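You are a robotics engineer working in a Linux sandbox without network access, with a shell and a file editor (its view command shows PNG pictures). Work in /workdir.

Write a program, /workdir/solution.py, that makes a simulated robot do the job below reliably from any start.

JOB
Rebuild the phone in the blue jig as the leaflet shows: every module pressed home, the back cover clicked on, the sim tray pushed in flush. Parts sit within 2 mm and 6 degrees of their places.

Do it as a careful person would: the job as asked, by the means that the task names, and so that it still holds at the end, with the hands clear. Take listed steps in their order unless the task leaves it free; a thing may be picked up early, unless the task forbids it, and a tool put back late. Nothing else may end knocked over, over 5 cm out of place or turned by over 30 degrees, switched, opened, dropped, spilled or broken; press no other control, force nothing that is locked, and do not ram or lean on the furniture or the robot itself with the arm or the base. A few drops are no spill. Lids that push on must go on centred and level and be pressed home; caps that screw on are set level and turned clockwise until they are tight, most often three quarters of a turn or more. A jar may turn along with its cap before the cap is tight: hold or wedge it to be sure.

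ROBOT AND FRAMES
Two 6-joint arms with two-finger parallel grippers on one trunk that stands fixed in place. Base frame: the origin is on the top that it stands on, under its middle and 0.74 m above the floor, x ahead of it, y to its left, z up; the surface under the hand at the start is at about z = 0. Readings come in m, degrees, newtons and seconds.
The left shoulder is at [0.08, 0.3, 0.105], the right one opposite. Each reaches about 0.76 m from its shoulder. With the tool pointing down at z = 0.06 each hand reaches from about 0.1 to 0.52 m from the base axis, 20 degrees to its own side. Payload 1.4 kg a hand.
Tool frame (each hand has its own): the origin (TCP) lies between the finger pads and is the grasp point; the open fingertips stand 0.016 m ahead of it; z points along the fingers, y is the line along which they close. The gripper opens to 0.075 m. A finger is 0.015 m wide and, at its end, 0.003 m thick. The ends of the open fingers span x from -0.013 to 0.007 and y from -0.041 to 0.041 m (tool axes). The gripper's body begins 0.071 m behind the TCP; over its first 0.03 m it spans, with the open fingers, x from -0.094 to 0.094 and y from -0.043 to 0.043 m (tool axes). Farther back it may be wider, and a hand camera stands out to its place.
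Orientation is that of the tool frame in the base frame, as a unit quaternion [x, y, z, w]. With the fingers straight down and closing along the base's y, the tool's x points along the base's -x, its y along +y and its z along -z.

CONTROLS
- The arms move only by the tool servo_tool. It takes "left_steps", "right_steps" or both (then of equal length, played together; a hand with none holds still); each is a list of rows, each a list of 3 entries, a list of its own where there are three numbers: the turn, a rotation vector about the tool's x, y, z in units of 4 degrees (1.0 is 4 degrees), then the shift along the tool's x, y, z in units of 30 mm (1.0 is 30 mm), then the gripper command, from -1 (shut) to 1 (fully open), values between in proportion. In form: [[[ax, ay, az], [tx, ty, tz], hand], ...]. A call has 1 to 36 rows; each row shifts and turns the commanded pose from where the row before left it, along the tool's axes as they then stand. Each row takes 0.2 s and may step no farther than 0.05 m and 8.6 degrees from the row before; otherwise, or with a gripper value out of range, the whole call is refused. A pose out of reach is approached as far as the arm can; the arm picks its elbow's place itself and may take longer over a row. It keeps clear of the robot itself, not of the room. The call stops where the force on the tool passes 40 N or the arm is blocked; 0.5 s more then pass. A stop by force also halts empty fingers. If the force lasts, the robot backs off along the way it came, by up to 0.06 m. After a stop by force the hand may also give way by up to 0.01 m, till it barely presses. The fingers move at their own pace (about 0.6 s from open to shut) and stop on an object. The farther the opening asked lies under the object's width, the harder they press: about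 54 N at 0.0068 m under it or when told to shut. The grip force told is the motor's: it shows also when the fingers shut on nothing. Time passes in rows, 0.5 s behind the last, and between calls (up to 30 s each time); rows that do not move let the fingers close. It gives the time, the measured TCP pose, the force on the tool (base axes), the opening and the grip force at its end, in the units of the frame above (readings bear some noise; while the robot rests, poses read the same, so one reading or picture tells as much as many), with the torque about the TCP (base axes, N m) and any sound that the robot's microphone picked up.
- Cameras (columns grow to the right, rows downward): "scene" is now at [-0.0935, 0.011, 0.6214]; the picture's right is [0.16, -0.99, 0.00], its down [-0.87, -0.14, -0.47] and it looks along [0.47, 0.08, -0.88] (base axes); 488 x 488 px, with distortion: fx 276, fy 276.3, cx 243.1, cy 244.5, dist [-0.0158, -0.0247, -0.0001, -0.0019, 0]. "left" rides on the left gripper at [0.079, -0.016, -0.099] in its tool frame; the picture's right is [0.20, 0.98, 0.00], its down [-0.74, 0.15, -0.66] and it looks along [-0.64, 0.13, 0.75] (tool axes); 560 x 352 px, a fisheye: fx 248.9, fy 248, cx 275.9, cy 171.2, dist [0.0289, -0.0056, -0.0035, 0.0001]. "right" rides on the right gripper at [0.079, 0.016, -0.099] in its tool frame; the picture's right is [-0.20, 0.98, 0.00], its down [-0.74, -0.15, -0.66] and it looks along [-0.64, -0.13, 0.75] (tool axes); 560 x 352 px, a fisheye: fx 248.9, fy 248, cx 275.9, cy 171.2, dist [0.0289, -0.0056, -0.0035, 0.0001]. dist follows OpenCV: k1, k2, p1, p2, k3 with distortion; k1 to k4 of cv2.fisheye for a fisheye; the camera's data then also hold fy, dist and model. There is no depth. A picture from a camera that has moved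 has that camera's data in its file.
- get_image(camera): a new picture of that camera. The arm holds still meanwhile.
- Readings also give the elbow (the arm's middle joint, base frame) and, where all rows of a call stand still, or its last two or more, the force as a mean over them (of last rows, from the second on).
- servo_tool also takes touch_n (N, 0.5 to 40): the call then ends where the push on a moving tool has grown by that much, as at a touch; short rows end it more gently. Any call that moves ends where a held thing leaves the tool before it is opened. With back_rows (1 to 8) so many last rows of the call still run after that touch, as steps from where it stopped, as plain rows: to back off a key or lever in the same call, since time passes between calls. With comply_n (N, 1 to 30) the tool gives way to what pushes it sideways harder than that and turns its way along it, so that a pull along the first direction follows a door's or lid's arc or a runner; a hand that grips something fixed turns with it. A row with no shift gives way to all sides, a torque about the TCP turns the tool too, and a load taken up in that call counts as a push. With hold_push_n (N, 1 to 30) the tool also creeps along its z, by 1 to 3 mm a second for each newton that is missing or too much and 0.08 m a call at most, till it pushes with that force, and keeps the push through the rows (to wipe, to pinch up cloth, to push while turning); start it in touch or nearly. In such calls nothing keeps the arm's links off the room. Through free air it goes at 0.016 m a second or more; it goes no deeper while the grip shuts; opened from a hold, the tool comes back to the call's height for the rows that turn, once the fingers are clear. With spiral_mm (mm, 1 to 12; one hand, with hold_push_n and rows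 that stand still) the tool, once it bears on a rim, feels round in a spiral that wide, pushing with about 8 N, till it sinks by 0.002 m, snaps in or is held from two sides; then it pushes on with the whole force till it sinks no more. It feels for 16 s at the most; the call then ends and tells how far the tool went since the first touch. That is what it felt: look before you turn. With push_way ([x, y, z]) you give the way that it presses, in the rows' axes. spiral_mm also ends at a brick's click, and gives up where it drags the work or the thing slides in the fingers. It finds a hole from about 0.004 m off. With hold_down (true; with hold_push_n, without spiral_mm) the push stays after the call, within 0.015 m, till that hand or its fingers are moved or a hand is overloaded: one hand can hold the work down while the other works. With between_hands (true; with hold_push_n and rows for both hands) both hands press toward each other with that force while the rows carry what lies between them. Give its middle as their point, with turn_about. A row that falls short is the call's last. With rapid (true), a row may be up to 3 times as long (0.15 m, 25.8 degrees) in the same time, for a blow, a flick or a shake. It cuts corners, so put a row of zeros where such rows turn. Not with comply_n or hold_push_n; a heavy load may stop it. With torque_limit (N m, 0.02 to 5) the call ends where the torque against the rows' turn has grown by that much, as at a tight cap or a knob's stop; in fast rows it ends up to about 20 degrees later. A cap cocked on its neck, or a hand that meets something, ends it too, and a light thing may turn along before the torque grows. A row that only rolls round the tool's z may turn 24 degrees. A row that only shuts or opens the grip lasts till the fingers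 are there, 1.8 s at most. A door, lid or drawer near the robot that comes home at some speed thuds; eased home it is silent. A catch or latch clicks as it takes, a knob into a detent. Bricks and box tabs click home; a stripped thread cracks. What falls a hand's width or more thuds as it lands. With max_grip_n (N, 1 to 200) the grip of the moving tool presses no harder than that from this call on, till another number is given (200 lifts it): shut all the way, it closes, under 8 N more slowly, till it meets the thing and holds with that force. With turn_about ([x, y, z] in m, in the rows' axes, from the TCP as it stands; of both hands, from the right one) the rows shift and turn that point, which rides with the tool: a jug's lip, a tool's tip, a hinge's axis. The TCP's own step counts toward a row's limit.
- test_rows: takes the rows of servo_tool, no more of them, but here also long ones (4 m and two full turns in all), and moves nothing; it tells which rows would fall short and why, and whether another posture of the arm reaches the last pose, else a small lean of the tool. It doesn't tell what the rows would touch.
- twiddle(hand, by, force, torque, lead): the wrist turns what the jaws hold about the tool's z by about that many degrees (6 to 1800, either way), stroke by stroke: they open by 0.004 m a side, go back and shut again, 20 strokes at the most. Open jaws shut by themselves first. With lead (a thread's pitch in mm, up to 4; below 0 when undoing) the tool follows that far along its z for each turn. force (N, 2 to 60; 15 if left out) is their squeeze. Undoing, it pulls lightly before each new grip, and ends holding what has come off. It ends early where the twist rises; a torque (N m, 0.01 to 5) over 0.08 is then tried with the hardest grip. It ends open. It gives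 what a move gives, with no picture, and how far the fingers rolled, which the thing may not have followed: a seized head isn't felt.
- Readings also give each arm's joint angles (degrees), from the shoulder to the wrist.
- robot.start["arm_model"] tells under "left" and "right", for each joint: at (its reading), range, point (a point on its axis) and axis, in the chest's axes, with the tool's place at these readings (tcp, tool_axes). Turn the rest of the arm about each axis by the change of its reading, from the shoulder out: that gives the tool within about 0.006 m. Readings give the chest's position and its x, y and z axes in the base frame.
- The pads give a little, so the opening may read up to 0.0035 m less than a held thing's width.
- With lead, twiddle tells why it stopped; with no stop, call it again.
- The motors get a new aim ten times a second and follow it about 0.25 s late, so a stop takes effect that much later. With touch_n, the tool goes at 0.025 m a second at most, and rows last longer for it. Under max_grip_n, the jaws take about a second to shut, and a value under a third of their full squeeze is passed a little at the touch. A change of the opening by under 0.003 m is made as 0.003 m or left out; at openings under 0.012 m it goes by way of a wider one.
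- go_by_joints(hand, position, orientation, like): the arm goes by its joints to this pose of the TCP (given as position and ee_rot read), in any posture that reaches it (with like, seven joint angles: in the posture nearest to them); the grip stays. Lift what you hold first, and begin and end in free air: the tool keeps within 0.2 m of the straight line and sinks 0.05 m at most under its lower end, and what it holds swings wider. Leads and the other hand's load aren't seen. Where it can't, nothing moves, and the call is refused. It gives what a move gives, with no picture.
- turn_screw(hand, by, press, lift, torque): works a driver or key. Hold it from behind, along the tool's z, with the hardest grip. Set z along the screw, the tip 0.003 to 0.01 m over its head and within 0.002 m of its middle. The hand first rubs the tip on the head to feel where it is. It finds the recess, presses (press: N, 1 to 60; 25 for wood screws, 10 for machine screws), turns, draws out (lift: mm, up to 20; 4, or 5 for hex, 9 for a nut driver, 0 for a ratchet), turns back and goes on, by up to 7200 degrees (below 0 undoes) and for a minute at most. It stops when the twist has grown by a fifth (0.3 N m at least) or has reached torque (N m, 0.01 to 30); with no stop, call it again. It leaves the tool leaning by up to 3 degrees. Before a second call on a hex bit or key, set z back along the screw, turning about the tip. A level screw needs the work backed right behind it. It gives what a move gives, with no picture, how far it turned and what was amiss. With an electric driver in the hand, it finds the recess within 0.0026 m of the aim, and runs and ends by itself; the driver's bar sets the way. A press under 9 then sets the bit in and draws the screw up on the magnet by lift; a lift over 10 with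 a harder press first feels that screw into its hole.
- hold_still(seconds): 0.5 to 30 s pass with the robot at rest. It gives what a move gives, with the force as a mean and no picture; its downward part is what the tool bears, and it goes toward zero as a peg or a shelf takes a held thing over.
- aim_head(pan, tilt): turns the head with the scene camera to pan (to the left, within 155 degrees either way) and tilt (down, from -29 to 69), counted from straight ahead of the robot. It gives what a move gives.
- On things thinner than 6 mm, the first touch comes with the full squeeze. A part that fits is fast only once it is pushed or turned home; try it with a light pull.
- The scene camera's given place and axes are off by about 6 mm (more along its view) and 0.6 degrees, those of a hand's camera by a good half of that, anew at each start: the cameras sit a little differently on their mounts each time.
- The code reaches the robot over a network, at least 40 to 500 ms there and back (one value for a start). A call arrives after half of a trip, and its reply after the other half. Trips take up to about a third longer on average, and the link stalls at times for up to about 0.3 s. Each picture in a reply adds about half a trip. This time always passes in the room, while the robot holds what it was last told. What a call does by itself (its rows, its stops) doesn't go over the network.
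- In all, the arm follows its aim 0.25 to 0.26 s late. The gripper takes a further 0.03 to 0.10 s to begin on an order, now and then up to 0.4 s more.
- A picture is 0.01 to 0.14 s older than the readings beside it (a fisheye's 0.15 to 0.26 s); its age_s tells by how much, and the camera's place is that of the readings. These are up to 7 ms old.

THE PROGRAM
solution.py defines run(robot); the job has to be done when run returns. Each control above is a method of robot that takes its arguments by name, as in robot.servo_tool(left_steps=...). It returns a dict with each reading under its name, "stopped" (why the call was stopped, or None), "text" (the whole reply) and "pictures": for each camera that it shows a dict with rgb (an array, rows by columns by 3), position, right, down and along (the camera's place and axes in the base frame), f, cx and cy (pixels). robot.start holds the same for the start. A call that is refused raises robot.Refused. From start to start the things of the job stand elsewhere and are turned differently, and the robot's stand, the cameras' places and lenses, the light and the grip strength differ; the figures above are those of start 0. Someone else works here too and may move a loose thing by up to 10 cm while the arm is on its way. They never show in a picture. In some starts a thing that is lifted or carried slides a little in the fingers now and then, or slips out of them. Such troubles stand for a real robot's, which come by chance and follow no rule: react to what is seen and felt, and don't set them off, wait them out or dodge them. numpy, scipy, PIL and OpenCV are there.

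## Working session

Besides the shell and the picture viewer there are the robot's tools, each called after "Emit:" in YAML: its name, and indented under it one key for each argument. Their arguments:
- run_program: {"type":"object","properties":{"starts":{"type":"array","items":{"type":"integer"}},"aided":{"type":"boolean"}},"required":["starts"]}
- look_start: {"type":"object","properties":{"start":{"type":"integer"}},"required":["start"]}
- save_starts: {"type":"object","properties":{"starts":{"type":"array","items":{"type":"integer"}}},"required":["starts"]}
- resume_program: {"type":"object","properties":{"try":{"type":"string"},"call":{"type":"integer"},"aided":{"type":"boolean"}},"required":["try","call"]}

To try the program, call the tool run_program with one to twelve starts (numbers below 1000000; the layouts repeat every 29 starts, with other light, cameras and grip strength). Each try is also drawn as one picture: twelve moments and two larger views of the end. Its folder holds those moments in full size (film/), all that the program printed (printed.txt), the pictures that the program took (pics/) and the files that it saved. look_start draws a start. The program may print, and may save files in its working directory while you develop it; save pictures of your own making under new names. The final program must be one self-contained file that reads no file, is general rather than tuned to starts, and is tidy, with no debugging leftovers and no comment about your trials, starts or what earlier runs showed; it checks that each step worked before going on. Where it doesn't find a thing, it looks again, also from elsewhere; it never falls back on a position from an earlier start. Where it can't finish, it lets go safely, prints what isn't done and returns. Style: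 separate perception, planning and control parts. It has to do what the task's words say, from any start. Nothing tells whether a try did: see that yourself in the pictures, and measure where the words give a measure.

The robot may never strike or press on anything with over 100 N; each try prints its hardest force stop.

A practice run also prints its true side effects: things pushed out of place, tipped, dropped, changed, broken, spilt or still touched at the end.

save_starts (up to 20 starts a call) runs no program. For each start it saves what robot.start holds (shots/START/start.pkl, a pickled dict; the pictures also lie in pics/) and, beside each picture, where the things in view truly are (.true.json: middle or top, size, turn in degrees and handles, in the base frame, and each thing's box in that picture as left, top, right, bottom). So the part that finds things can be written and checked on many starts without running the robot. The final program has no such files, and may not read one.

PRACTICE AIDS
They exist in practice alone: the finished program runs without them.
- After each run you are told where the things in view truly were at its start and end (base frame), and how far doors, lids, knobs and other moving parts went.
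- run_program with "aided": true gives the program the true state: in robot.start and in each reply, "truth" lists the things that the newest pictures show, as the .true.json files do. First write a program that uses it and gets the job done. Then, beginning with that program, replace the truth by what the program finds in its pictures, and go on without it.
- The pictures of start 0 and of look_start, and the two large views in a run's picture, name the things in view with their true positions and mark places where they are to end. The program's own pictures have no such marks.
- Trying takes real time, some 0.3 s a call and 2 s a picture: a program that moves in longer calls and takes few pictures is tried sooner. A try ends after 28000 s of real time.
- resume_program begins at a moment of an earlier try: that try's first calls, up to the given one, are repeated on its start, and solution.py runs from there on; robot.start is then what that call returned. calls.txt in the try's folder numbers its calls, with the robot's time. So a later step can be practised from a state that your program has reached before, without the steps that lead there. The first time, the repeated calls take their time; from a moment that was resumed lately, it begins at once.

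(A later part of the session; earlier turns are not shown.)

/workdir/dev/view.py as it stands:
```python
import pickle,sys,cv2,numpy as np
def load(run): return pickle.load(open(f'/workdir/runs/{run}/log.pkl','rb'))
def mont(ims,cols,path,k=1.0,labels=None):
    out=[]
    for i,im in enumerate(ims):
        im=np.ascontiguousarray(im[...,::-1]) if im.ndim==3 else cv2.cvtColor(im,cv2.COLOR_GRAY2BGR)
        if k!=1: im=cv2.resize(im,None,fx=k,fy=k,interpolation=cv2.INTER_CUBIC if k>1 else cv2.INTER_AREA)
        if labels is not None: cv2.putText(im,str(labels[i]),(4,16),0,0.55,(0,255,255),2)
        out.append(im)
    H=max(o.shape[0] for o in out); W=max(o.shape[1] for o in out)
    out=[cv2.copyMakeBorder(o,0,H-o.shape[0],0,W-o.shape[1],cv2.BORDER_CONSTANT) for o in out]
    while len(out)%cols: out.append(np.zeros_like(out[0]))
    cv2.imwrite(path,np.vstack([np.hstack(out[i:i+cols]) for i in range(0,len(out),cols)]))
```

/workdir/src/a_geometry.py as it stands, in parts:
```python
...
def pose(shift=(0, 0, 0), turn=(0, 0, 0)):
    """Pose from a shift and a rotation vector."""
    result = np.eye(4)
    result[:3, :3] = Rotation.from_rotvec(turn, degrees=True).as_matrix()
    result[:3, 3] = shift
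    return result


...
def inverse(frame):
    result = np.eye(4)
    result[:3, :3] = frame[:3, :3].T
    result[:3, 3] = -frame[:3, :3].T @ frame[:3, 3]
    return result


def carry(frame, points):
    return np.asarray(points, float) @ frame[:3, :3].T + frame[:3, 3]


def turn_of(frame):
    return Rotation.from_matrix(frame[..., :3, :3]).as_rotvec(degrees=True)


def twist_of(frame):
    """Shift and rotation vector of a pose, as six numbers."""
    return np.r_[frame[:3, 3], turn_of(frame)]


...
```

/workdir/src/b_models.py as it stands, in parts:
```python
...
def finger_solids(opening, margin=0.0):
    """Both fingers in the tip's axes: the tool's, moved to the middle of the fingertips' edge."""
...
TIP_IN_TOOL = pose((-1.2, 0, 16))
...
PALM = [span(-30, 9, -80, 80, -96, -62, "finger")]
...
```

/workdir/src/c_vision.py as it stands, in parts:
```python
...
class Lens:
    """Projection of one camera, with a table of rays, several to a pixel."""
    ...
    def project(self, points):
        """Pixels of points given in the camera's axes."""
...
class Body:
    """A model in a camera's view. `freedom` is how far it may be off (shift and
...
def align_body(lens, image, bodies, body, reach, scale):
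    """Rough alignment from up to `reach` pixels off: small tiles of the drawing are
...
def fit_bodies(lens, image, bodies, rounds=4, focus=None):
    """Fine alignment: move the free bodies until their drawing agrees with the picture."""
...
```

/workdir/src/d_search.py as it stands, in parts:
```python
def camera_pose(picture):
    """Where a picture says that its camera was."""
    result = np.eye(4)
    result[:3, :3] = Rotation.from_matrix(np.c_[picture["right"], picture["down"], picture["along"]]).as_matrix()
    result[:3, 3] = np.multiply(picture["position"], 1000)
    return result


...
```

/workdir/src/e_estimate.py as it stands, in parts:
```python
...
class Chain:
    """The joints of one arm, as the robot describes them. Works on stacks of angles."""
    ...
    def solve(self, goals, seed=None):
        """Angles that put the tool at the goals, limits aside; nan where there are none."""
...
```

```bash
cd /workdir && OMP_NUM_THREADS=1 python dev/t20.py runs/008_start1 | grep -v drift | awk '$5!="0." || NR<12' | cut -c1-170 | head -60; head -12 runs/008_start1/calls.txt | cut -c1-250
```

```text
1 r 15 asked [-70.36 319.53 -42.2 ] err vs measured-based [ 0.16 -0.33  0.5 ] vs accumulated [ 0.16 -0.33  0.5 ] F [0.4, 0.3, 1.1] 
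3 r 13 asked [ -1.03   3.98 -13.62] err vs measured-based [-0.17 -2.48  4.02] vs accumulated [-0.05 -2.75  4.54] F [2.1, 1.0, 0.6] 
5 r 9 asked [ -2.77  12.81 -14.44] err vs measured-based [-0.93 -0.11 -0.96] vs accumulated [ 4.68 -0.08  3.58] F [-0.5, -0.7, -0.3] 
7 r 4 asked [0. 0. 0.] err vs measured-based [ 0.4  0.1 -0.1] vs accumulated [5.08 0.02 3.48] F [-0.5, -0.9, 0.3] 
8 r 1 asked [ 0.  0. 12.] err vs measured-based [-0.7 -0.9 -9.4] vs accumulated [ 3.97 -1.19 -5.91] F [-0.1, 0.2, -0.2] 
9 r 1 asked [0. 0. 0.] err vs measured-based [-0.2  0.1 -0.1] vs accumulated [ 3.77 -1.09 -6.01] F [0.4, 0.0, 0.1] 
10 r 1 asked [0. 0. 0.] err vs measured-based [0. 0. 0.] vs accumulated [ 3.77 -1.09 -6.01] F [1.5, 1.2, -0.2] 
11 r 1 asked [0. 0. 0.] err vs measured-based [0.  0.  0.1] vs accumulated [ 3.77 -1.09 -5.91] F [1.3, 0.9, 0.6] 
12 r 1 asked [0. 0. 0.] err vs measured-based [0. 0. 0.] vs accumulated [ 3.77 -1.09 -5.91] F [0.2, 0.5, 0.0] 
13 r 1 asked [ -0.05  -0.03 -12.  ] err vs measured-based [-0.35 -0.67  0.7 ] vs accumulated [ 3.78 -1.48 -5.22] F [6.5, 7.7, 2.3] 
14 r 1 asked [0. 0. 0.] err vs measured-based [-0.3 -0.3  0. ] vs accumulated [ 3.48 -1.78 -5.22] F [-0.3, 0.3, -0.3] 
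15 r 1 asked [0. 0. 0.] err vs measured-based [0. 0. 0.] vs accumulated [ 3.48 -1.78 -5.22] F [-0.1, 0.6, 0.2] 
16 r 1 asked [0. 0. 0.] err vs measured-based [0.  0.1 0. ] vs accumulated [ 3.48 -1.68 -5.22] F [-0.9, 1.2, -0.6] 
17 r 1 asked [0. 0. 0.] err vs measured-based [0.  0.  0.1] vs accumulated [ 3.48 -1.68 -5.12] F [0.1, -0.8, -0.3] 
18 r 6 asked [ 0.  0. 12.] err vs measured-based [0.6 0.5 0.8] vs accumulated [ 3.67 -1.49 -4.31] F [-1.2, -0.3, -0.7] 
19 r 1 asked [0. 0. 0.] err vs measured-based [0.1 0.1 0.1] vs accumulated [ 3.77 -1.39 -4.21] F [-0.4, 0.3, -1.6] 
20 r 1 asked [0. 0. 0.] err vs measured-based [-1.   0.8  0.4] vs accumulated [ 2.77 -0.59 -3.81] F [-1.1, -2.2, -1.3] 
21 r 1 asked [0. 0. 0.] err vs measured-based [ 0.8 -0.7 -0.3] vs accumulated [ 3.57 -1.29 -4.11] F [-1.3, 0.0, -1.4] 
22 r 1 asked [0. 0. 0.] err vs measured-based [0. 0. 0.] vs accumulated [ 3.57 -1.29 -4.11] F [-0.4, -0.8, 0.0] 
23 r 6 asked [  0.05   0.05 -12.  ] err vs measured-based [0.65 0.55 2.4 ] vs accumulated [ 4.68 -0.38 -1.72] F [-0.1, 0.5, 0.0] 
24 r 1 asked [0. 0. 0.] err vs measured-based [0. 0. 0.] vs accumulated [ 4.68 -0.38 -1.72] F [0.4, 0.1, 0.0] 
25 r 1 asked [0. 0. 0.] err vs measured-based [0. 0. 0.] vs accumulated [ 4.68 -0.38 -1.72] F [0.0, -0.3, 0.5] 
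26 r 1 asked [0. 0. 0.] err vs measured-based [0. 0. 0.] vs accumulated [ 4.68 -0.38 -1.72] F [-0.3, 0.7, 0.5] 
27 r 1 asked [0. 0. 0.] err vs measured-based [ 0.  -0.1  0. ] vs accumulated [ 4.68 -0.48 -1.72] F [0.4, -0.4, -0.4] 
28 r 1 asked [10.   -0.    0.04] err vs measured-based [-1.5   0.1   0.06] vs accumulated [ 4.1  -4.55 -1.2 ] F [-4.2, -3.6, -1.5] 
29 r 1 asked [0. 0. 0.] err vs measured-based [ 0.2  0.1 -0.2] vs accumulated [ 4.3  -4.45 -1.4 ] F [-2.3, -0.4, -0.5] 
30 r 1 asked [0. 0. 0.] err vs measured-based [0. 0. 0.] vs accumulated [ 4.3  -4.45 -1.4 ] F [-0.7, -2.0, -0.1] 
31 r 1 asked [0. 0. 0.] err vs measured-based [0. 0. 0.] vs accumulated [ 4.3  -4.45 -1.4 ] F [-0.8, 0.4, -0.3] 
32 r 1 asked [0. 0. 0.] err vs measured-based [0. 0. 0.] vs accumulated [ 4.3  -4.45 -1.4 ] F [-0.5, 0.0, 0.3] 
33 r 1 asked [-10.     0.    -0.04] err vs measured-based [ 1.8  -1.4  -4.46] vs accumulated [ 5.18 -1.68 -6.32] F [6.8, 7.2, 1.2] 
34 r 1 asked [0. 0. 0.] err vs measured-based [-0.3 -0.3  0. ] vs accumulated [ 4.88 -1.98 -6.32] F [0.9, 1.6, -0.3] 
35 r 1 asked [0. 0. 0.] err vs measured-based [0. 0. 0.] vs accumulated [ 4.88 -1.98 -6.32] F [1.1, 1.5, -0.5] 
36 r 1 asked [0. 0. 0.] err vs measured-based [0. 0. 0.] vs accumulated [ 4.88 -1.98 -6.32] F [1.7, 1.0, 0.0] 
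37 r 1 asked [0. 0. 0.] err vs measured-based [0.  0.  0.1] vs accumulated [ 4.88 -1.98 -6.22] F [0.4, 1.7, -0.7] 
38 r 1 asked [ 0. 10.  0.] err vs measured-based [0.4 0.7 5.7] vs accumulated [ 9.45 -0.37 -0.43] F [4.6, 4.3, 1.0] 
39 r 1 asked [0. 0. 0.] err vs measured-based [ 0.1 -0.2 -0.2] vs accumulated [ 9.55 -0.57 -0.63] F [-0.7, -1.0, -0.1] 
40 r 1 asked [0. 0. 0.] err vs measured-based [0. 0. 0.] vs accumulated [ 9.55 -0.57 -0.63] F [-0.5, -0.4, 0.3] 
41 r 1 asked [0. 0. 0.] err vs measured-based [ 0.   0.  -0.1] vs accumulated [ 9.55 -0.57 -0.73] F [0.0, -0.2, 0.3] 
42 r 1 asked [0. 0. 0.] err vs measured-based [-0.1  0.   0. ] vs accumulated [ 9.45 -0.57 -0.73] F [-0.3, -0.8, 0.7] 
43 r 1 asked [  0.   -10.    -0.08] err vs measured-based [-1.9   1.2  -5.82] vs accumulated [ 3.38 -0.28 -6.72] F [3.0, 5.1, 0.7] 
44 r 1 asked [0. 0. 0.] err vs measured-based [-0.2 -0.1 -0.2] vs accumulated [ 3.18 -0.38 -6.92] F [1.1, 2.0, 0.1] 
45 r 1 asked [0. 0. 0.] err vs measured-based [0.  0.  0.1] vs accumulated [ 3.18 -0.38 -6.82] F [1.8, 1.0, 0.5] 
46 r 1 asked [0. 0. 0.] err vs measured-based [0. 0. 0.] vs accumulated [ 3.18 -0.38 -6.82] F [1.9, 1.4, 0.6] 
47 r 1 asked [0. 0. 0.] err vs measured-based [0.1 0.  0. ] vs accumulated [ 3.28 -0.38 -6.82] F [0.8, 1.1, -0.7] 
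48 r 1 asked [ 1. -0. -0.] err vs measured-based [-0.1 -0.7  0.7] vs accumulated [ 3.27 -1.5  -6.08] F [-5.3, -5.0, -2.5] 
49 r 1 asked [0. 0. 0.] err vs measured-based [0.3 0.3 0.5] vs accumulated [ 3.57 -1.2  -5.58] F [-0.9, -0.1, -0.1] 
50 r 1 asked [0. 0. 0.] err vs measured-based [0. 0. 0.] vs accumulated [ 3.57 -1.2  -5.58] F [-0.5, 0.3, -0.4] 
51 r 1 asked [0. 0. 0.] err vs measured-based [0. 0. 0.] vs accumulated [ 3.57 -1.2  -5.58] F [-0.2, 0.4, 0.1] 
52 r 1 asked [0. 0. 0.] err vs measured-based [ 0.1  0.2 -0.1] vs accumulated [ 3.67 -1.   -5.68] F [-0.5, 0.3, -0.2] 
53 r 1 asked [-1.  0.  0.] err vs measured-based [0.7 0.3 0.5] vs accumulated [ 4.28 -0.28 -5.22] F [1.2, 1.3, -0.4] 
54 r 1 asked [0. 0. 0.] err vs measured-based [-0.1 -0.1 -0.1] vs accumulated [ 4.18 -0.38 -5.32] F [1.1, 1.4, -1.0] 
55 r 1 asked [0. 0. 0.] err vs measured-based [0.  0.  0.1] vs accumulated [ 4.18 -0.38 -5.22] F [0.8, 1.4, 0.4] 
56 r 1 asked [0. 0. 0.] err vs measured-based [0.1 0.  0. ] vs accumulated [ 4.28 -0.38 -5.22] F [0.9, 1.4, 1.2] 
57 r 1 asked [0. 0. 0.] err vs measured-based [-0.1  0.   0. ] vs accumulated [ 4.18 -0.38 -5.22] F [0.1, 1.0, -0.3] 
58 r 1 asked [-0.  1.  0.] err vs measured-based [ 0.1 -1.  -0. ] vs accumulated [ 4.7  -1.29 -5.21] F [1.2, 1.5, 0.2] 
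59 r 1 asked [0. 0. 0.] err vs measured-based [0. 0. 0.] vs accumulated [ 4.7  -1.29 -5.21] F [0.5, -0.4, 0.4] 
60 r 1 asked [0. 0. 0.] err vs measured-based [ 0.  -0.1  0.3] vs accumulated [ 4.7  -1.39 -4.91] F [0.1, 1.1, 0.2] 
61 r 1 asked [0. 0. 0.] err vs measured-based [0. 0. 0.] vs accumulated [ 4.7  -1.39 -4.91] F [0.8, 1.8, -0.9] 
62 r 1 asked [0. 0. 0.] err vs measured-based [0. 0. 0.] vs accumulated [ 4.7  -1.39 -4.91] F [0.1, 0.7, 0.6] 
63 r 1 asked [ 0. -1. -0.] err vs measured-based [-0.  1.  0.] vs accumulated [ 4.28 -0.48 -4.92] F [0.7, 0.8, 0.6] 
1 7.5 s servo_tool
2 7.7 s get_image
3 10.5 s servo_tool
4 10.8 s get_image
5 14.0 s servo_tool
6 14.3 s get_image
7 20.6 s servo_tool
8 21.6 s servo_tool
9 22.6 s servo_tool
10 23.6 s servo_tool
11 24.6 s servo_tool
12 25.5 s servo_tool
```

```bash
cd /workdir && cat > dev/t21.py <<'EOF'
import sys; sys.path.insert(0,'dev')
from core import *
import pickle
np.set_printoptions(suppress=True, linewidth=220, precision=2, sign=' ', floatmode='fixed')
d=pickle.load(open(sys.argv[1]+'/rec.pkl','rb')); h=sys.argv[2]; first,last=int(sys.argv[3]),int(sys.argv[4])
ch=Chain(d['start']['arm_model'][h],d['start']['chest position'])
def rd(r):
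    T=np.eye(4); T[:3,:3]=Rotation.from_quat(r[h+'_ee_rot']).as_matrix(); T[:3,3]=np.array(r[h+'_position'])*1000; return T
def ang(T,r): return ch.solve(T,np.array(r[h+'_joint angles'])[ch.used])
r=d['start']; cmd=rd(r); q0=c0=ang(cmd,r)
for i,(n,k,r) in enumerate(d['rec']):
    if h+'_steps' not in k: continue
    T=rd(r); q=ang(T,r)
    if i+1<first: cmd=T; q0=c0=q; continue
    if i+1>last: break
    for row in k[h+'_steps']: cmd=cmd@pose(np.array(row[1])*30,np.array(row[0])*4)
    c=ang(cmd,r)
    if abs(c-c0).max()>1e-3 or abs(q-q0).max()>0.08: print('%3d'%(i+1),'dc',c-c0,'dq',q-q0,'c-q',c-q)
    q0,c0=q,c
print(q)
EOF
OMP_NUM_THREADS=1 python dev/t21.py runs/008_start1 right 8 90; OMP_NUM_THREADS=1 python dev/t21.py runs/006_start1 left 90 156
```

```text
  8 dc [-0.00  0.73 -4.08  3.36 -0.00  0.00] dq [-0.04  0.05 -0.63  0.82 -0.08 -0.04] c-q [ 0.04  0.67 -3.45  2.54  0.08  0.04]
 13 dc [ 0.00 -0.73  4.08 -3.36  0.00 -0.00] dq [ 0.01 -1.08  4.48 -3.64  0.09  0.01] c-q [ 0.01  1.05 -3.89  2.84 -0.00  0.01]
 14 dc [-0.00 -0.00  0.00 -0.00 -0.00  0.00] dq [ 0.00 -0.15  0.28 -0.12 -0.00  0.00] c-q [ 0.00  1.21 -4.17  2.97 -0.00  0.00]
 18 dc [-0.00  0.73 -4.08  3.36 -0.00  0.00] dq [-0.01  0.23 -3.39  2.84  0.01 -0.01] c-q [ 0.01  1.68 -4.79  3.43 -0.01  0.01]
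 19 dc [ 0.00  0.00  0.00  0.00  0.00  0.00] dq [-0.00  0.06 -0.13  0.07  0.00 -0.00] c-q [ 0.01  1.62 -4.66  3.36 -0.01  0.01]
 20 dc [-0.00 -0.00  0.00 -0.00 -0.00  0.00] dq [ 0.17  0.01 -0.11  0.10 -0.01  0.05] c-q [-0.16  1.61 -4.54  3.26  0.00 -0.04]
 21 dc [ 0.00  0.00 -0.00  0.00  0.00 -0.00] dq [-0.14 -0.03  0.13 -0.09  0.01 -0.02] c-q [-0.02  1.64 -4.67  3.35 -0.01 -0.02]
 23 dc [ 0.00 -0.73  4.08 -3.36  0.00 -0.00] dq [-0.04 -0.14  2.44 -2.38 -0.08 -0.04] c-q [ 0.02  1.05 -3.03  2.38  0.07  0.02]
 28 dc [-0.89  2.95 -5.42  2.47  0.07 -0.89] dq [-0.78  2.16 -3.95  1.72 -0.02 -0.78] c-q [-0.08  1.87 -4.54  3.16  0.16 -0.07]
 29 dc [ 0.00  0.00 -0.00  0.00  0.00 -0.00] dq [-0.01  0.08 -0.10  0.02  0.00 -0.01] c-q [-0.07  1.79 -4.45  3.14  0.16 -0.06]
 33 dc [ 0.89 -2.95  5.42 -2.47 -0.07  0.89] dq [ 0.67 -1.94  4.64 -2.21  0.11  0.68] c-q [ 0.15  0.79 -3.66  2.88 -0.01  0.15]
 36 dc [ 0.00  0.00  0.00  0.00  0.00  0.00] dq [-0.03 -0.13  0.22 -0.18 -0.08 -0.03] c-q [ 0.15  0.94 -3.94  3.00 -0.01  0.15]
 38 dc [ 0.81  3.27 -6.03  2.76 -0.06  0.80] dq [ 0.84  2.12 -5.33  2.39 -0.04  0.84] c-q [ 0.11  2.09 -4.62  3.34 -0.04  0.11]
 39 dc [-0.00 -0.00  0.00 -0.00 -0.00  0.00] dq [-0.03  0.23 -0.35  0.28 -0.00 -0.03] c-q [ 0.14  1.86 -4.27  3.06 -0.03  0.14]
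 43 dc [-0.81 -3.27  6.03 -2.76  0.06 -0.80] dq [-0.51 -2.09  5.30 -2.48  0.10 -0.62] c-q [-0.17  0.71 -3.62  2.83 -0.07 -0.05]
 44 dc [ 0.00  0.00  0.00  0.00  0.00  0.00] dq [-0.03  0.01  0.05  0.02 -0.09  0.08] c-q [-0.14  0.70 -3.67  2.81  0.01 -0.14]
 48 dc [-0.09  0.27 -0.50  0.22  0.01 -0.09] dq [-0.14  0.05 -0.25  0.20  0.01 -0.14] c-q [-0.08  0.90 -3.85  2.79  0.01 -0.08]
 52 dc [ 0.00  0.00  0.00  0.00  0.00  0.00] dq [ 0.01  0.08 -0.12  0.04 -0.00  0.01] c-q [-0.09  0.89 -3.72  2.83  0.01 -0.09]
 53 dc [ 0.09 -0.27  0.50 -0.22 -0.01  0.09] dq [ 0.05 -0.22  0.26 -0.20 -0.00  0.05] c-q [-0.05  0.85 -3.49  2.80  0.00 -0.05]
 54 dc [-0.00 -0.00  0.00 -0.00 -0.00  0.00] dq [ 0.00 -0.05  0.12 -0.07 -0.00  0.00] c-q [-0.05  0.90 -3.61  2.87  0.00 -0.05]
 58 dc [ 0.08  0.30 -0.55  0.25 -0.01  0.08] dq [-0.01  0.02 -0.04  0.02  0.00 -0.01] c-q [ 0.04  1.17 -4.09  3.07 -0.01  0.04]
 63 dc [-0.08 -0.30  0.55 -0.25  0.01 -0.08] dq [ 0.00  0.00  0.00  0.00  0.00  0.00] c-q [-0.03  0.89 -3.50  2.77 -0.00 -0.03]
 68 dc [-0.00  0.05 -0.31  0.27 -0.00  0.00] dq [ 0.00  0.00  0.00  0.00  0.00  0.00] c-q [-0.03  0.94 -3.79  3.02 -0.00 -0.03]
 73 dc [ 0.00 -0.05  0.31 -0.27  0.00 -0.00] dq [-0.07 -0.22  0.42 -0.20  0.01 -0.07] c-q [ 0.03  1.11 -3.87  2.92 -0.01  0.03]
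 74 dc [-0.00 -0.00  0.00 -0.00 -0.00  0.00] dq [ 0.07  0.10 -0.13  0.11  0.07  0.07] c-q [-0.04  1.01 -3.74  2.81 -0.08 -0.04]
 78 dc [-0.00  0.29 -0.52  0.24  0.00 -0.00] dq [ 0.06  0.14 -0.69  0.47 -0.08 -0.06] c-q [-0.09  1.13 -3.50  2.53 -0.00  0.03]
 79 dc [ 0.00  0.00 -0.00  0.00  0.00 -0.00] dq [-0.08 -0.12  0.13 -0.18  0.01  0.04] c-q [-0.01  1.24 -3.63  2.71 -0.01 -0.01]
 83 dc [ 0.00 -0.29  0.52 -0.24 -0.00  0.00] dq [ 0.00  0.00  0.00  0.00  0.00  0.00] c-q [-0.01  0.96 -3.11  2.48 -0.01 -0.01]
 89 dc [ 0.00 -0.21  1.63 -1.42  0.00 -0.00] dq [-0.01 -0.16  1.56 -1.40  0.00 -0.01] c-q [ 0.01  0.87 -2.99  2.44 -0.01  0.01]
[ 47.84  50.10  50.87  83.25  90.07  44.63]
 90 dc [  6.79 -10.15  23.01 -14.00   0.12   8.20] dq [  6.61  -9.71  22.89 -14.13  -0.14   7.98] c-q [ 0.19 -0.44  0.12  0.13  0.26  0.22]
 92 dc [ 10.28  -6.23  13.39  -9.12  -1.21 -57.38] dq [ 10.19  -6.38  13.42  -9.01  -1.08 -57.24] c-q [ 0.27 -0.29  0.08  0.01  0.12  0.08]
 94 dc [-18.44   3.96  -4.80   0.73  -0.08  91.40] dq [-17.92   3.95  -4.87   1.01   0.14  91.33] c-q [-0.25 -0.28  0.15 -0.27 -0.10  0.15]
 96 dc [  1.51   3.07  -0.26  -2.85  -0.17 -37.87] dq [  0.90   2.51  -0.13  -3.17  -0.19 -37.80] c-q [ 0.36  0.27  0.02  0.06 -0.08  0.07]
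 98 dc [ 0.63  1.04  1.33 -1.90  0.18 -0.02] dq [ 0.62  0.98  1.30 -1.84 -0.12 -0.07] c-q [ 0.37  0.34  0.04 -0.01  0.22  0.11]
100 dc [ 0.15 -0.03  0.19 -0.17  0.31  0.11] dq [ 0.38  0.04  0.37 -0.40  0.35  0.03] c-q [ 0.14  0.27 -0.14  0.22  0.19  0.19]
102 dc [-0.26 -0.06 -0.21  0.23 -0.07  0.06] dq [-0.20  0.21 -0.26  0.51 -0.02  0.14] c-q [ 0.08  0.01 -0.10 -0.06  0.14  0.11]
104 dc [ 0.00  0.00 -0.00  0.00  0.00  0.00] dq [-0.01  0.01 -0.04  0.03  0.00  0.10] c-q [ 0.10 -0.00 -0.06 -0.08  0.14  0.01]
106 dc [-0.24 -0.18  0.28 -0.51 -0.05 -0.22] dq [-0.18 -0.18  0.27 -0.66  0.02 -0.17] c-q [ 0.02  0.00 -0.05  0.07  0.06 -0.05]
108 dc [-0.16 -0.03  0.00  0.10 -0.08 -0.03] dq [-0.02 -0.00  0.00  0.00 -0.00 -0.02] c-q [-0.13 -0.03 -0.05  0.16 -0.02 -0.06]
110 dc [ 0.00 -0.00  0.00 -0.00  0.00  0.00] dq [-0.02  0.08 -0.09  0.13 -0.01 -0.02] c-q [-0.11 -0.11  0.04  0.04 -0.01 -0.04]
112 dc [-0.15 -0.00  0.38 -0.44 -0.09 -0.00] dq [-0.02 -0.03  0.37 -0.22 -0.01 -0.02] c-q [-0.24 -0.08  0.05 -0.18 -0.10 -0.02]
114 dc [-0.13  0.08 -0.03 -0.14 -0.09  0.00] dq [-0.12 -0.10  0.33 -0.57  0.02  0.11] c-q [-0.26  0.09 -0.31  0.25 -0.21 -0.13]
116 dc [ 0.00  0.00 -0.00  0.00  0.00  0.00] dq [-0.02  0.00 -0.13  0.12 -0.00 -0.02] c-q [-0.24  0.09 -0.18  0.13 -0.20 -0.11]
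118 dc [ 0.02 -0.77 -2.36  3.37 -0.13 -0.18] dq [-0.35 -0.32 -2.12  3.00 -0.38 -0.35] c-q [ 0.14 -0.36 -0.42  0.50  0.04  0.07]
119 dc [  2.58 -15.37  17.71  -2.51   0.25   2.25] dq [  2.50 -15.58  17.27  -1.87   0.08   2.04] c-q [ 0.23 -0.15  0.01 -0.14  0.22  0.28]
121 dc [ 0.19  1.36  2.61 -4.05  0.18  0.30] dq [ 0.24  0.78  2.67 -3.99  0.40  0.35] c-q [ 0.18  0.43 -0.04 -0.21 -0.01  0.23]
123 dc [-0.00  0.50  0.03 -0.10 -0.14 -0.02] dq [ 0.00  0.47  0.08 -0.34 -0.13  0.12] c-q [ 0.17  0.46 -0.09  0.03 -0.01  0.09]
125 dc [-0.10  0.08 -0.10  0.24 -0.04 -0.11] dq [-0.01  0.19  0.05  0.10 -0.03 -0.01] c-q [ 0.09  0.36 -0.25  0.18 -0.02 -0.01]
127 dc [ 0.00 -0.00  0.00 -0.00  0.00  0.00] dq [-0.13  0.12 -0.11  0.22 -0.02 -0.02] c-q [ 0.22  0.24 -0.14 -0.05  0.00  0.01]
128 dc [-0.00  0.00 -0.00  0.00 -0.00 -0.00] dq [ 0.04 -0.05  0.06 -0.24  0.02 -0.07] c-q [ 0.17  0.29 -0.20  0.19 -0.02  0.08]
129 dc [-0.03 -0.03  0.28 -0.36 -0.05 -0.01] dq [ 0.04 -0.03  0.06 -0.03  0.00  0.04] c-q [ 0.10  0.29  0.02 -0.14 -0.07  0.03]
131 dc [-0.18  0.02  0.29 -0.45 -0.17 -0.08] dq [-0.10  0.16  0.17 -0.34 -0.00  0.01] c-q [ 0.03  0.15  0.14 -0.26 -0.23 -0.05]
133 dc [-0.00 -0.00  0.00 -0.00 -0.00 -0.00] dq [-0.04  0.09  0.13 -0.12 -0.24 -0.03] c-q [ 0.07  0.06  0.01 -0.14  0.00 -0.02]
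134 dc [ 0.00  0.00 -0.00  0.00  0.00  0.00] dq [ 0.00 -0.01  0.04 -0.15  0.01  0.00] c-q [ 0.07  0.06 -0.03  0.01 -0.01 -0.02]
135 dc [-0.15 -1.58 -2.87  4.38 -0.04 -0.17] dq [-0.13 -1.39 -2.59  4.21 -0.02 -0.13] c-q [ 0.04 -0.13 -0.31  0.19 -0.02 -0.06]
136 dc [12.25  2.32 -2.56  0.01  0.21 12.06] dq [12.12  1.67 -2.26 -0.04 -0.00 12.13] c-q [ 0.17  0.52 -0.61  0.24  0.19 -0.13]
138 dc [ 0.18  1.66  1.93 -3.25  0.07  0.04] dq [ 0.18  1.84  1.47 -3.03  0.15 -0.17] c-q [ 0.17  0.33 -0.15  0.02  0.11  0.08]
140 dc [ 0.05 -0.26  0.54 -0.30 -0.07  0.25] dq [ 0.11  0.00  0.35 -0.10  0.05 -0.01] c-q [ 0.12  0.07  0.04 -0.18 -0.00  0.33]
142 dc [-0.06 -0.23  0.14 -0.13 -0.08  0.28] dq [-0.09  0.01 -0.01 -0.00  0.00  0.36] c-q [ 0.15 -0.17  0.18 -0.30 -0.09  0.25]
144 dc [ 0.00 -0.00  0.00 -0.00  0.00  0.00] dq [ 0.08 -0.32  0.34 -0.24  0.07  0.19] c-q [ 0.08  0.15 -0.16 -0.06 -0.16  0.06]
145 dc [ 0.00  0.00  0.00  0.00  0.00  0.00] dq [-0.06  0.11 -0.11  0.10 -0.04 -0.07] c-q [ 0.14  0.03 -0.05 -0.16 -0.12  0.12]
146 dc [-0.06  0.08  0.07 -0.23 -0.12 -0.22] dq [ 0.07  0.11  0.07 -0.19  0.00  0.07] c-q [ 0.01 -0.00 -0.06 -0.21 -0.24 -0.17]
148 dc [-0.00 -0.00  0.00 -0.00 -0.00 -0.00] dq [-0.07 -0.25  0.26 -0.36 -0.38 -0.18] c-q [ 0.08  0.25 -0.31  0.15  0.13  0.00]
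150 dc [ 0.08 -1.17 -2.82  4.25  0.27 -0.12] dq [ 0.15 -0.85 -2.62  3.93  0.34 -0.21] c-q [ 0.07 -0.06 -0.50  0.45  0.07  0.04]
151 dc [ -3.00  11.42 -13.57   1.97  -0.07  -2.96] dq [ -2.68  11.01 -13.61   2.08  -0.05  -2.79] c-q [-0.25  0.34 -0.46  0.35  0.05 -0.13]
153 dc [-0.28  0.81  2.07 -2.79  0.07 -0.02] dq [-0.33  0.88  1.57 -2.40  0.22  0.01] c-q [-0.20  0.27  0.04 -0.05 -0.10 -0.15]
155 dc [ 0.00 -0.08  0.56 -0.49 -0.06 -0.05] dq [-0.21  0.03  0.27 -0.21 -0.15 -0.32] c-q [ 0.01  0.17  0.32 -0.32 -0.01  0.12]
[  11.90   16.14  107.50   54.30   88.85   15.83]
```

```bash
cd /workdir && cat > dev/t22.py <<'EOF'
import sys; sys.path.insert(0,'dev')
from core import *
import pickle
d=pickle.load(open(sys.argv[1]+'/rec.pkl','rb')); h=sys.argv[2]
st=d['start']; pic=st['pictures'][h]; lens=Lens(pic)
T=np.eye(4); T[:3,:3]=Rotation.from_quat(st[h+'_ee_rot']).as_matrix(); T[:3,3]=np.array(st[h+'_position'])*1000
mount=inverse(camera_pose(pic))@T@TIP_IN_TOOL; print('given',inverse(mount)[:3,3], pic['f'],pic['fy'],pic['cx'],pic['cy'],pic['dist'])
def fit(img,op,m,free=(5,5,5,.3,.3,.3),al=True):
    f=Body(finger_solids(op),m,free,(0,0,-10)); p=Body(PALM,m,mask=True)
    if al:
        for reach,scale in ((24,2),(6,1)): align_body(lens,img,[f,p],f,reach,scale); p.pose=f.pose
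    fit_bodies(lens,img,[f,p],8); return f
f=fit(pic['rgb'].astype(np.float32),st[h+'_opening']*1000,mount); m0=f.pose; print('cal',inverse(m0)[:3,3],f.match)
op=75; ims=[]
for i,(n,k,r) in enumerate(d['rec']):
    if n!='get_image': op=r[h+'_opening']*1000; continue
    if k['camera']!=h: continue
    img=r['pictures'][h]['rgb'].astype(np.float32)
    g=fit(img,op,m0,(2,2,2,.01,.01,.01),False); print(i+1,'op %.1f'%op,twist_of(inverse(m0)@g.pose)[:3],'%.2f'%g.match,np.sqrt(np.diag(g.covariance))[:3])
    if str(i+1) in sys.argv[3:]:
        c=lens.project(m0[:3,3]).astype(int); K=10; R=28
        im=cv2.resize(((img[c[1]-R:c[1]+R,c[0]-R:c[0]+R]/255)**.6*255).astype(np.uint8),None,fx=K,fy=K,interpolation=cv2.INTER_CUBIC)
        for s in finger_solids(op)[::2]:
            uv=(lens.project(carry(m0,s.points[:4]))-c+R+.5)*K
            for p in uv: cv2.circle(im,tuple(p.astype(int)),2,(255,0,0),-1)
        ims.append(im[::-1,::-1])
cv2.imwrite('pics/t22.png',np.hstack(ims)[...,::-1])
EOF
grep -n "picture" runs/008_start1/log.txt | head -20; OMP_NUM_THREADS=1 python dev/t22.py runs/008_start1 right 88 104 113
```

```text
7:   #2 picture 1 right
10:   #4 picture 2 right
13:   #6 picture 3 right
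112:   #88 picture 4 right
115:   #90 picture 5 right
129:   #97 picture 6 right
143:   #104 picture 7 right
159:   #112 picture 8 right
185:   #114 picture 9 right
217:   #119 picture 10 right
247:   #124 picture 11 right
given [  76.79   16.69 -112.44] 248.9 248.0 275.9 171.2 [ 0.03 -0.01 -0.    0.  ]
cal [  82.07   17.43 -121.8 ] 0.9397804737091064
2 op 75.0 [ 0.08  0.03 -0.23] 0.91 [0.04 0.02 0.1 ]
4 op 75.0 [ 0.03 -0.04 -0.04] 0.88 [0.05 0.03 0.13]
6 op 75.0 [ 0.14  0.   -0.36] 0.83 [0.06 0.03 0.15]
88 op 0.4 [ 0.25 -0.04 -0.66] 0.81 [0.42 0.1  0.63]
90 op 0.4 [ 0.55  0.   -1.1 ] 0.79 [0.43 0.1  0.65]
97 op 0.4 [ 0.17 -0.09 -0.52] 0.77 [0.44 0.1  0.67]
104 op 0.4 [ 0.22 -0.08 -0.58] 0.77 [0.44 0.1  0.66]
112 op 0.4 [-0.04 -0.13 -0.2 ] 0.79 [0.44 0.11 0.67]
114 op 0.4 [ 0.5 -0.  -1. ] 0.77 [0.45 0.11 0.68]
119 op 0.4 [ 1.07  0.13 -1.73] 0.77 [0.42 0.1  0.64]
124 op 0.6 [ 1.01  0.12 -1.85] 0.75 [0.41 0.1  0.62]
```

```bash
cd /workdir && cat > dev/t23.py <<'EOF'
import sys; sys.path.insert(0,'dev')
from core import *
import pickle
out={'left':[],'right':[]}
for s in range(20):
  st=pickle.load(open(f'shots/{s}/start.pkl','rb'))
  for h in out:
    pic=st['pictures'][h]; lens=Lens(pic); img=pic['rgb'].astype(np.float32)
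    T=np.eye(4); T[:3,:3]=Rotation.from_quat(st[h+'_ee_rot']).as_matrix(); T[:3,3]=np.array(st[h+'_position'])*1000
    m=inverse(camera_pose(pic))@T@TIP_IN_TOOL
    f=Body(finger_solids(st[h+'_opening']*1000),m,(5,5,5,.3,.3,.3),(0,0,-10)); p=Body(PALM,m,mask=True)
    for reach,scale in ((24,2),(6,1)): align_body(lens,img,[f,p],f,reach,scale); p.pose=f.pose
    fit_bodies(lens,img,[f,p],8)
    out[h].append(np.r_[inverse(m)[:3,3],inverse(f.pose)[:3,3],f.match,pic['f'],turn_of(inverse(m)@f.pose)])
for h in out:
    a=np.array(out[h]); print(h); print(a[:6]); print('mean',a.mean(0)); print('std',a.std(0)); print('diff',(a[:,3:6]-a[:,:3]).mean(0),(a[:,3:6]-a[:,:3]).std(0))
EOF
OMP_NUM_THREADS=1 python dev/t23.py
```

```text
left
[[  81.12  -15.1  -116.11   76.02  -17.73 -113.89    0.88  248.9    -0.03    0.09   -0.64]
 [  81.51  -16.2  -115.58   81.1   -13.45 -118.17    0.91  248.9     0.53    0.03    0.04]
 [  79.26  -16.55 -116.2    77.98  -17.97 -114.38    0.9   248.9     0.2     0.37   -0.78]
 [  81.69  -16.47 -116.16   80.03  -15.73 -117.15    0.9   248.9     0.05    0.13    0.14]
 [  81.02  -15.5  -116.16   78.65  -17.86 -111.35    0.85  248.9     0.35   -0.23   -0.14]
 [  78.61  -16.6  -116.06   82.72  -17.32 -121.04    0.85  248.9     0.77    0.18   -0.45]]
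mean [  80.23  -16.44 -115.97   78.4   -15.52 -113.82    0.9   248.9     0.17    0.09   -0.3 ]
std [1.13 0.78 0.2  2.26 1.46 3.76 0.03 0.   0.28 0.15 0.24]
diff [-1.83  0.92  2.15] [2.81 1.7  3.77]
right
[[  79.31   16.24 -115.42   81.77   17.02 -114.72    0.94  248.9     0.35    0.19    0.05]
 [  76.79   16.69 -112.44   82.07   17.43 -121.8     0.94  248.9     0.17    0.29    0.19]
 [  80.63   16.1  -115.7    82.14   16.53 -116.82    0.91  248.9     0.06   -0.06    0.18]
 [  79.39   16.68 -115.38   77.38   18.69 -117.12    0.95  248.9     0.08   -0.41    0.  ]
 [  79.04   16.45 -114.93   83.34   22.29 -119.54    0.89  248.9     0.35    0.44   -0.04]
 [  81.01   16.   -115.17   78.94   15.32 -112.01    0.92  248.9     0.41   -0.07    0.03]]
mean [  80.05   16.46 -115.19   79.56   16.68 -114.28    0.92  248.9     0.06    0.08    0.1 ]
std [1.03 0.57 0.65 2.84 2.39 3.48 0.03 0.   0.2  0.23 0.11]
diff [-0.48  0.22  0.91] [3.12 2.44 3.84]
```

View /workdir/pics/t22.png

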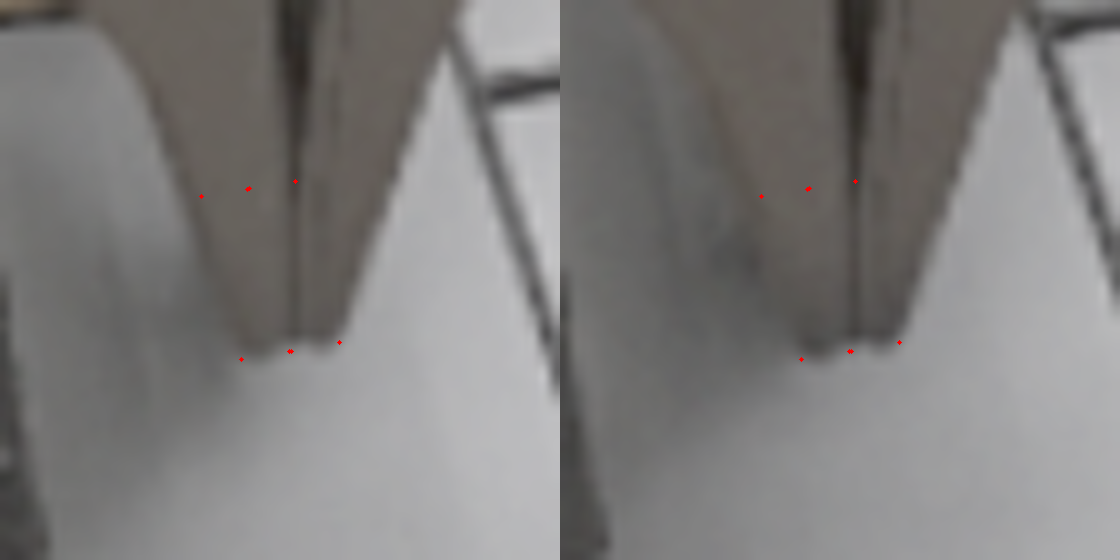

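```bash
cd /workdir && cat > dev/t24.py <<'EOF'
import sys; sys.path.insert(0,'dev')
from core import *
import pickle
ims=[]
for s,h in ((0,'right'),(3,'right')):
    st=pickle.load(open(f'shots/{s}/start.pkl','rb'))
    pic=st['pictures'][h]; lens=Lens(pic); img=pic['rgb'].astype(np.float32)
    T=np.eye(4); T[:3,:3]=Rotation.from_quat(st[h+'_ee_rot']).as_matrix(); T[:3,3]=np.array(st[h+'_position'])*1000
    m=inverse(camera_pose(pic))@T@TIP_IN_TOOL
    f=Body(finger_solids(75),m,(5,5,5,.3,.3,.3),(0,0,-10)); p=Body(PALM,m,mask=True)
    for reach,scale in ((24,2),(6,1)): align_body(lens,img,[f,p],f,reach,scale); p.pose=f.pose
    fit_bodies(lens,img,[f,p],8)
    for side in (1,-1):
        K=12; X,Z=np.meshgrid(np.arange(-25,15,1/K),np.arange(-20,10,1/K))
        uv=lens.project(carry(f.pose,np.stack([X,np.full_like(X,side*37.4),Z],-1))).astype(np.float32)
        im=((cv2.remap(img,uv[...,0],uv[...,1],cv2.INTER_CUBIC).clip(0,255)/255)**.6*255).astype(np.uint8)
        for x,z in ((-6,0),(6,0),(0,2.3),(-13+1.2,-8),(5.9,-10)): cv2.circle(im,(int((x+25)*K),int((z+20)*K)),2,(255,0,0),-1)
        ims.append(im)
cv2.imwrite('pics/t24.png',np.vstack([np.hstack(ims[:2]),np.hstack(ims[2:])])[...,::-1])
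EOF
OMP_NUM_THREADS=1 python dev/t24.py
```

```text
(no output)
```

View /workdir/pics/t24.png

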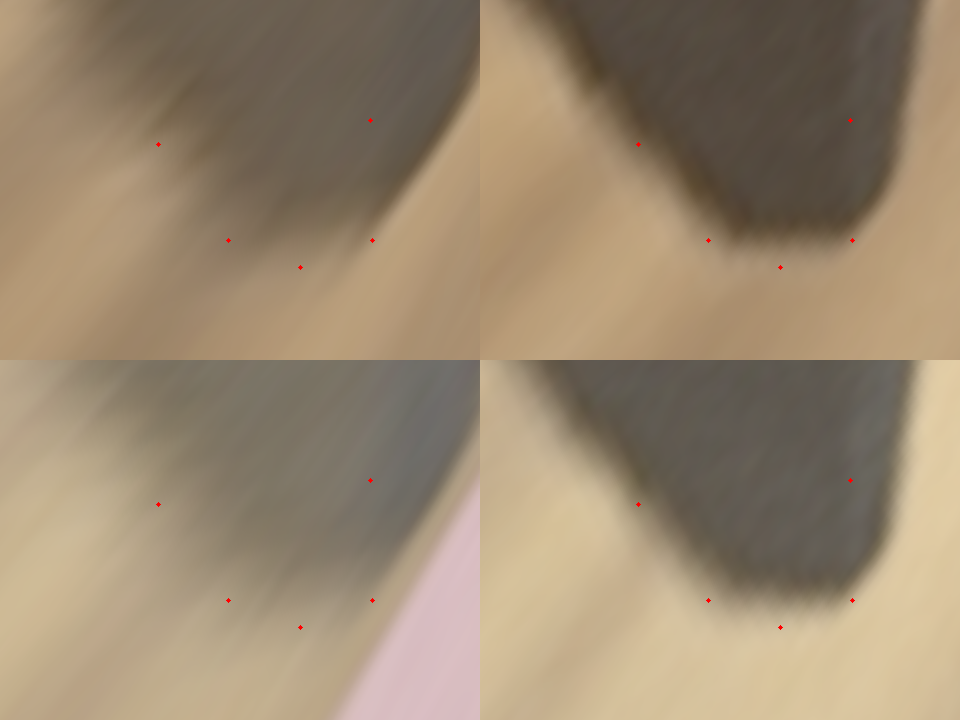

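```bash
cd /workdir && sed -n 6,16p runs/008_start1/log.txt | cut -c1-400; OMP_NUM_THREADS=1 python dev/t21.py runs/008_start1 right 1 9; grep -E "hold_push|touch_n" runs/008_start1/log.txt | cut -c1-500; python - <<'EOF'
import pickle
d=pickle.load(open('/workdir/runs/008_start1/rec.pkl','rb'))
print(d['start']['arm_model']['right']['range'])
print(d['rec'][2][2]['text'])
print([k for k in d['rec'][2][2]])
EOF
```

```text
   #1 servo right rows 15  t=7.5 F=[0.4, 0.3, 1.1] op=75.0 gf=0.2   
   #2 picture 1 right
look jig match 0.92 tip [ 5.1  15.82 71.11]
   #3 servo right rows 13  t=10.5 F=[2.1, 1.0, 0.6] op=75.0 gf=0.2  ['right hand out of reach, approached as far as the arm can: row 6 (row 6: joint 4 at its end (1 is at the shoulder); short by 0.002 m and 4.0 degrees)'] 
   #4 picture 2 right
look jig match 0.90 tip [ 1.6  16.45 58.96]
   #5 servo right rows 9  t=14.0 F=[-0.5, -0.7, -0.3] op=75.0 gf=0.1   
   #6 picture 3 right
look jig match 0.92 tip [-2.55 30.11 43.67]
   #7 servo right rows 4 {'max_grip_n': 10} t=20.6 F=[-0.5, -0.9, 0.3] op=0.4 gf=0.0   
   #8 servo right rows 1  t=21.6 F=[-0.1, 0.2, -0.2] op=0.4 gf=0.0  ['right hand out of reach, approached as far as the arm can: row 1 (row 1: joint 4 at its end (1 is at the shoulder); short by 0.007 m and 0.0 degrees)'] 
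  1 dc [ 45.55  16.33 -16.46  -0.79   0.23  46.38] dq [ 45.43  16.22 -16.35  -0.87  -0.01  46.11] c-q [ 0.12  0.12 -0.11  0.07  0.24  0.27]
  3 dc [  6.09  12.64 -18.60  10.28   0.42 -57.27] dq [  3.63   7.67 -10.96   5.29   0.57 -34.74] c-q [  2.58   5.09  -7.75   5.06   0.09 -22.26]
  5 dc [-1.39  3.27 -2.40  1.37  0.72 33.51] dq [-1.58  1.37  1.43 -0.18 -0.26 33.01] c-q [  2.77   6.99 -11.58   6.61   1.08 -21.76]
  7 dc [-0.00 -0.00  0.00 -0.00 -0.00  0.00] dq [-0.04  0.11 -0.18  0.07 -0.00  0.08] c-q [  2.81   6.88 -11.40   6.54   1.08 -21.84]
  8 dc [-0.02  2.40 -7.42  5.02  0.00 -0.01] dq [-0.04  0.05 -0.63  0.82 -0.08 -0.04] c-q [  2.83   9.22 -18.18  10.74   1.16 -21.81]
[ 47.79  51.26  45.54  87.98  89.98  44.58]
   #113 servo right rows 15 {'hold_push_n': 10} t=143.9 F=[3.1, 2.0, 9.6] op=0.4 gf=0.1   
   #118 servo right rows 15 {'hold_push_n': 25} t=154.1 F=[1.0, -1.7, 23.0] op=0.4 gf=0.1   
   #123 servo right rows 15 {'touch_n': 12} t=164.4 F=[-0.7, -3.8, 26.8] op=0.6 gf=1.5   
[[-148.0, 173.0], [-88.0, 118.0], [0.0, 0.0], [2.0, 175.0], [-88.0, 88.0], [2.0, 178.0], [-118.0, 118.0]]
clock: 10.5
left_position: [0.3984, 0.297, 0.1266]
left_ee_rot: [0.0, 1.0, -0.001, -0.01]
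left_force: [-0.2, -0.2, 0.4]
left_torque: [0.01, -0.01, -0.03]
left_opening: 0.075
left_grip_force: 0.0
left_joint angles: [0.4, 26.0, 0.0, 72.4, 82.7, 89.9, 0.4]
left_elbow: [0.1961, 0.2988, 0.342]
right_position: [0.3271, 0.0235, 0.0769]
right_ee_rot: [-0.325, 0.946, -0.011, -0.013]
right_force: [2.1, 1.0, 0.6]
right_torque: [0.0, 0.0, -0.03]
right_opening: 0.075
right_grip_force: 0.2
right_joint angles: [49.4, 49.8, 0.0, 44.8, 87.4, 90.3, 11.5]
right_elbow: [0.204, -0.1321, 0.2751]
right hand out of reach, approached as far as the arm can: row 6 (row 6: joint 4 at its end (1 is at the shoulder); short by 0.002 m and 4.0 degrees)
right joints allow a turn about the tool's z of: [110.0, -130.0]
chest position: [0.0002, -0.0001, 0.105]
chest axes: [[1.0, 0.0, 0.0], [0.0, 1.0, 0.0], [0.0, 0.0, 1.0]]
head pan, tilt: [4.9, 54.4]
['stopped', 'text', 'clock', 'left_position', 'left_ee_rot', 'left_force', 'left_torque', 'left_opening', 'left_grip_force', 'left_joint angles', 'left_elbow', 'right_position', 'right_ee_rot', 'right_force', 'right_torque', 'right_opening', 'right_grip_force', 'right_joint angles', 'right_elbow', 'right hand out of reach, approached as far as the arm can', "right joints allow a turn about the tool's z of", 'chest position', 'chest axes', 'head pan, tilt', 'truth', 'pictures']
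```

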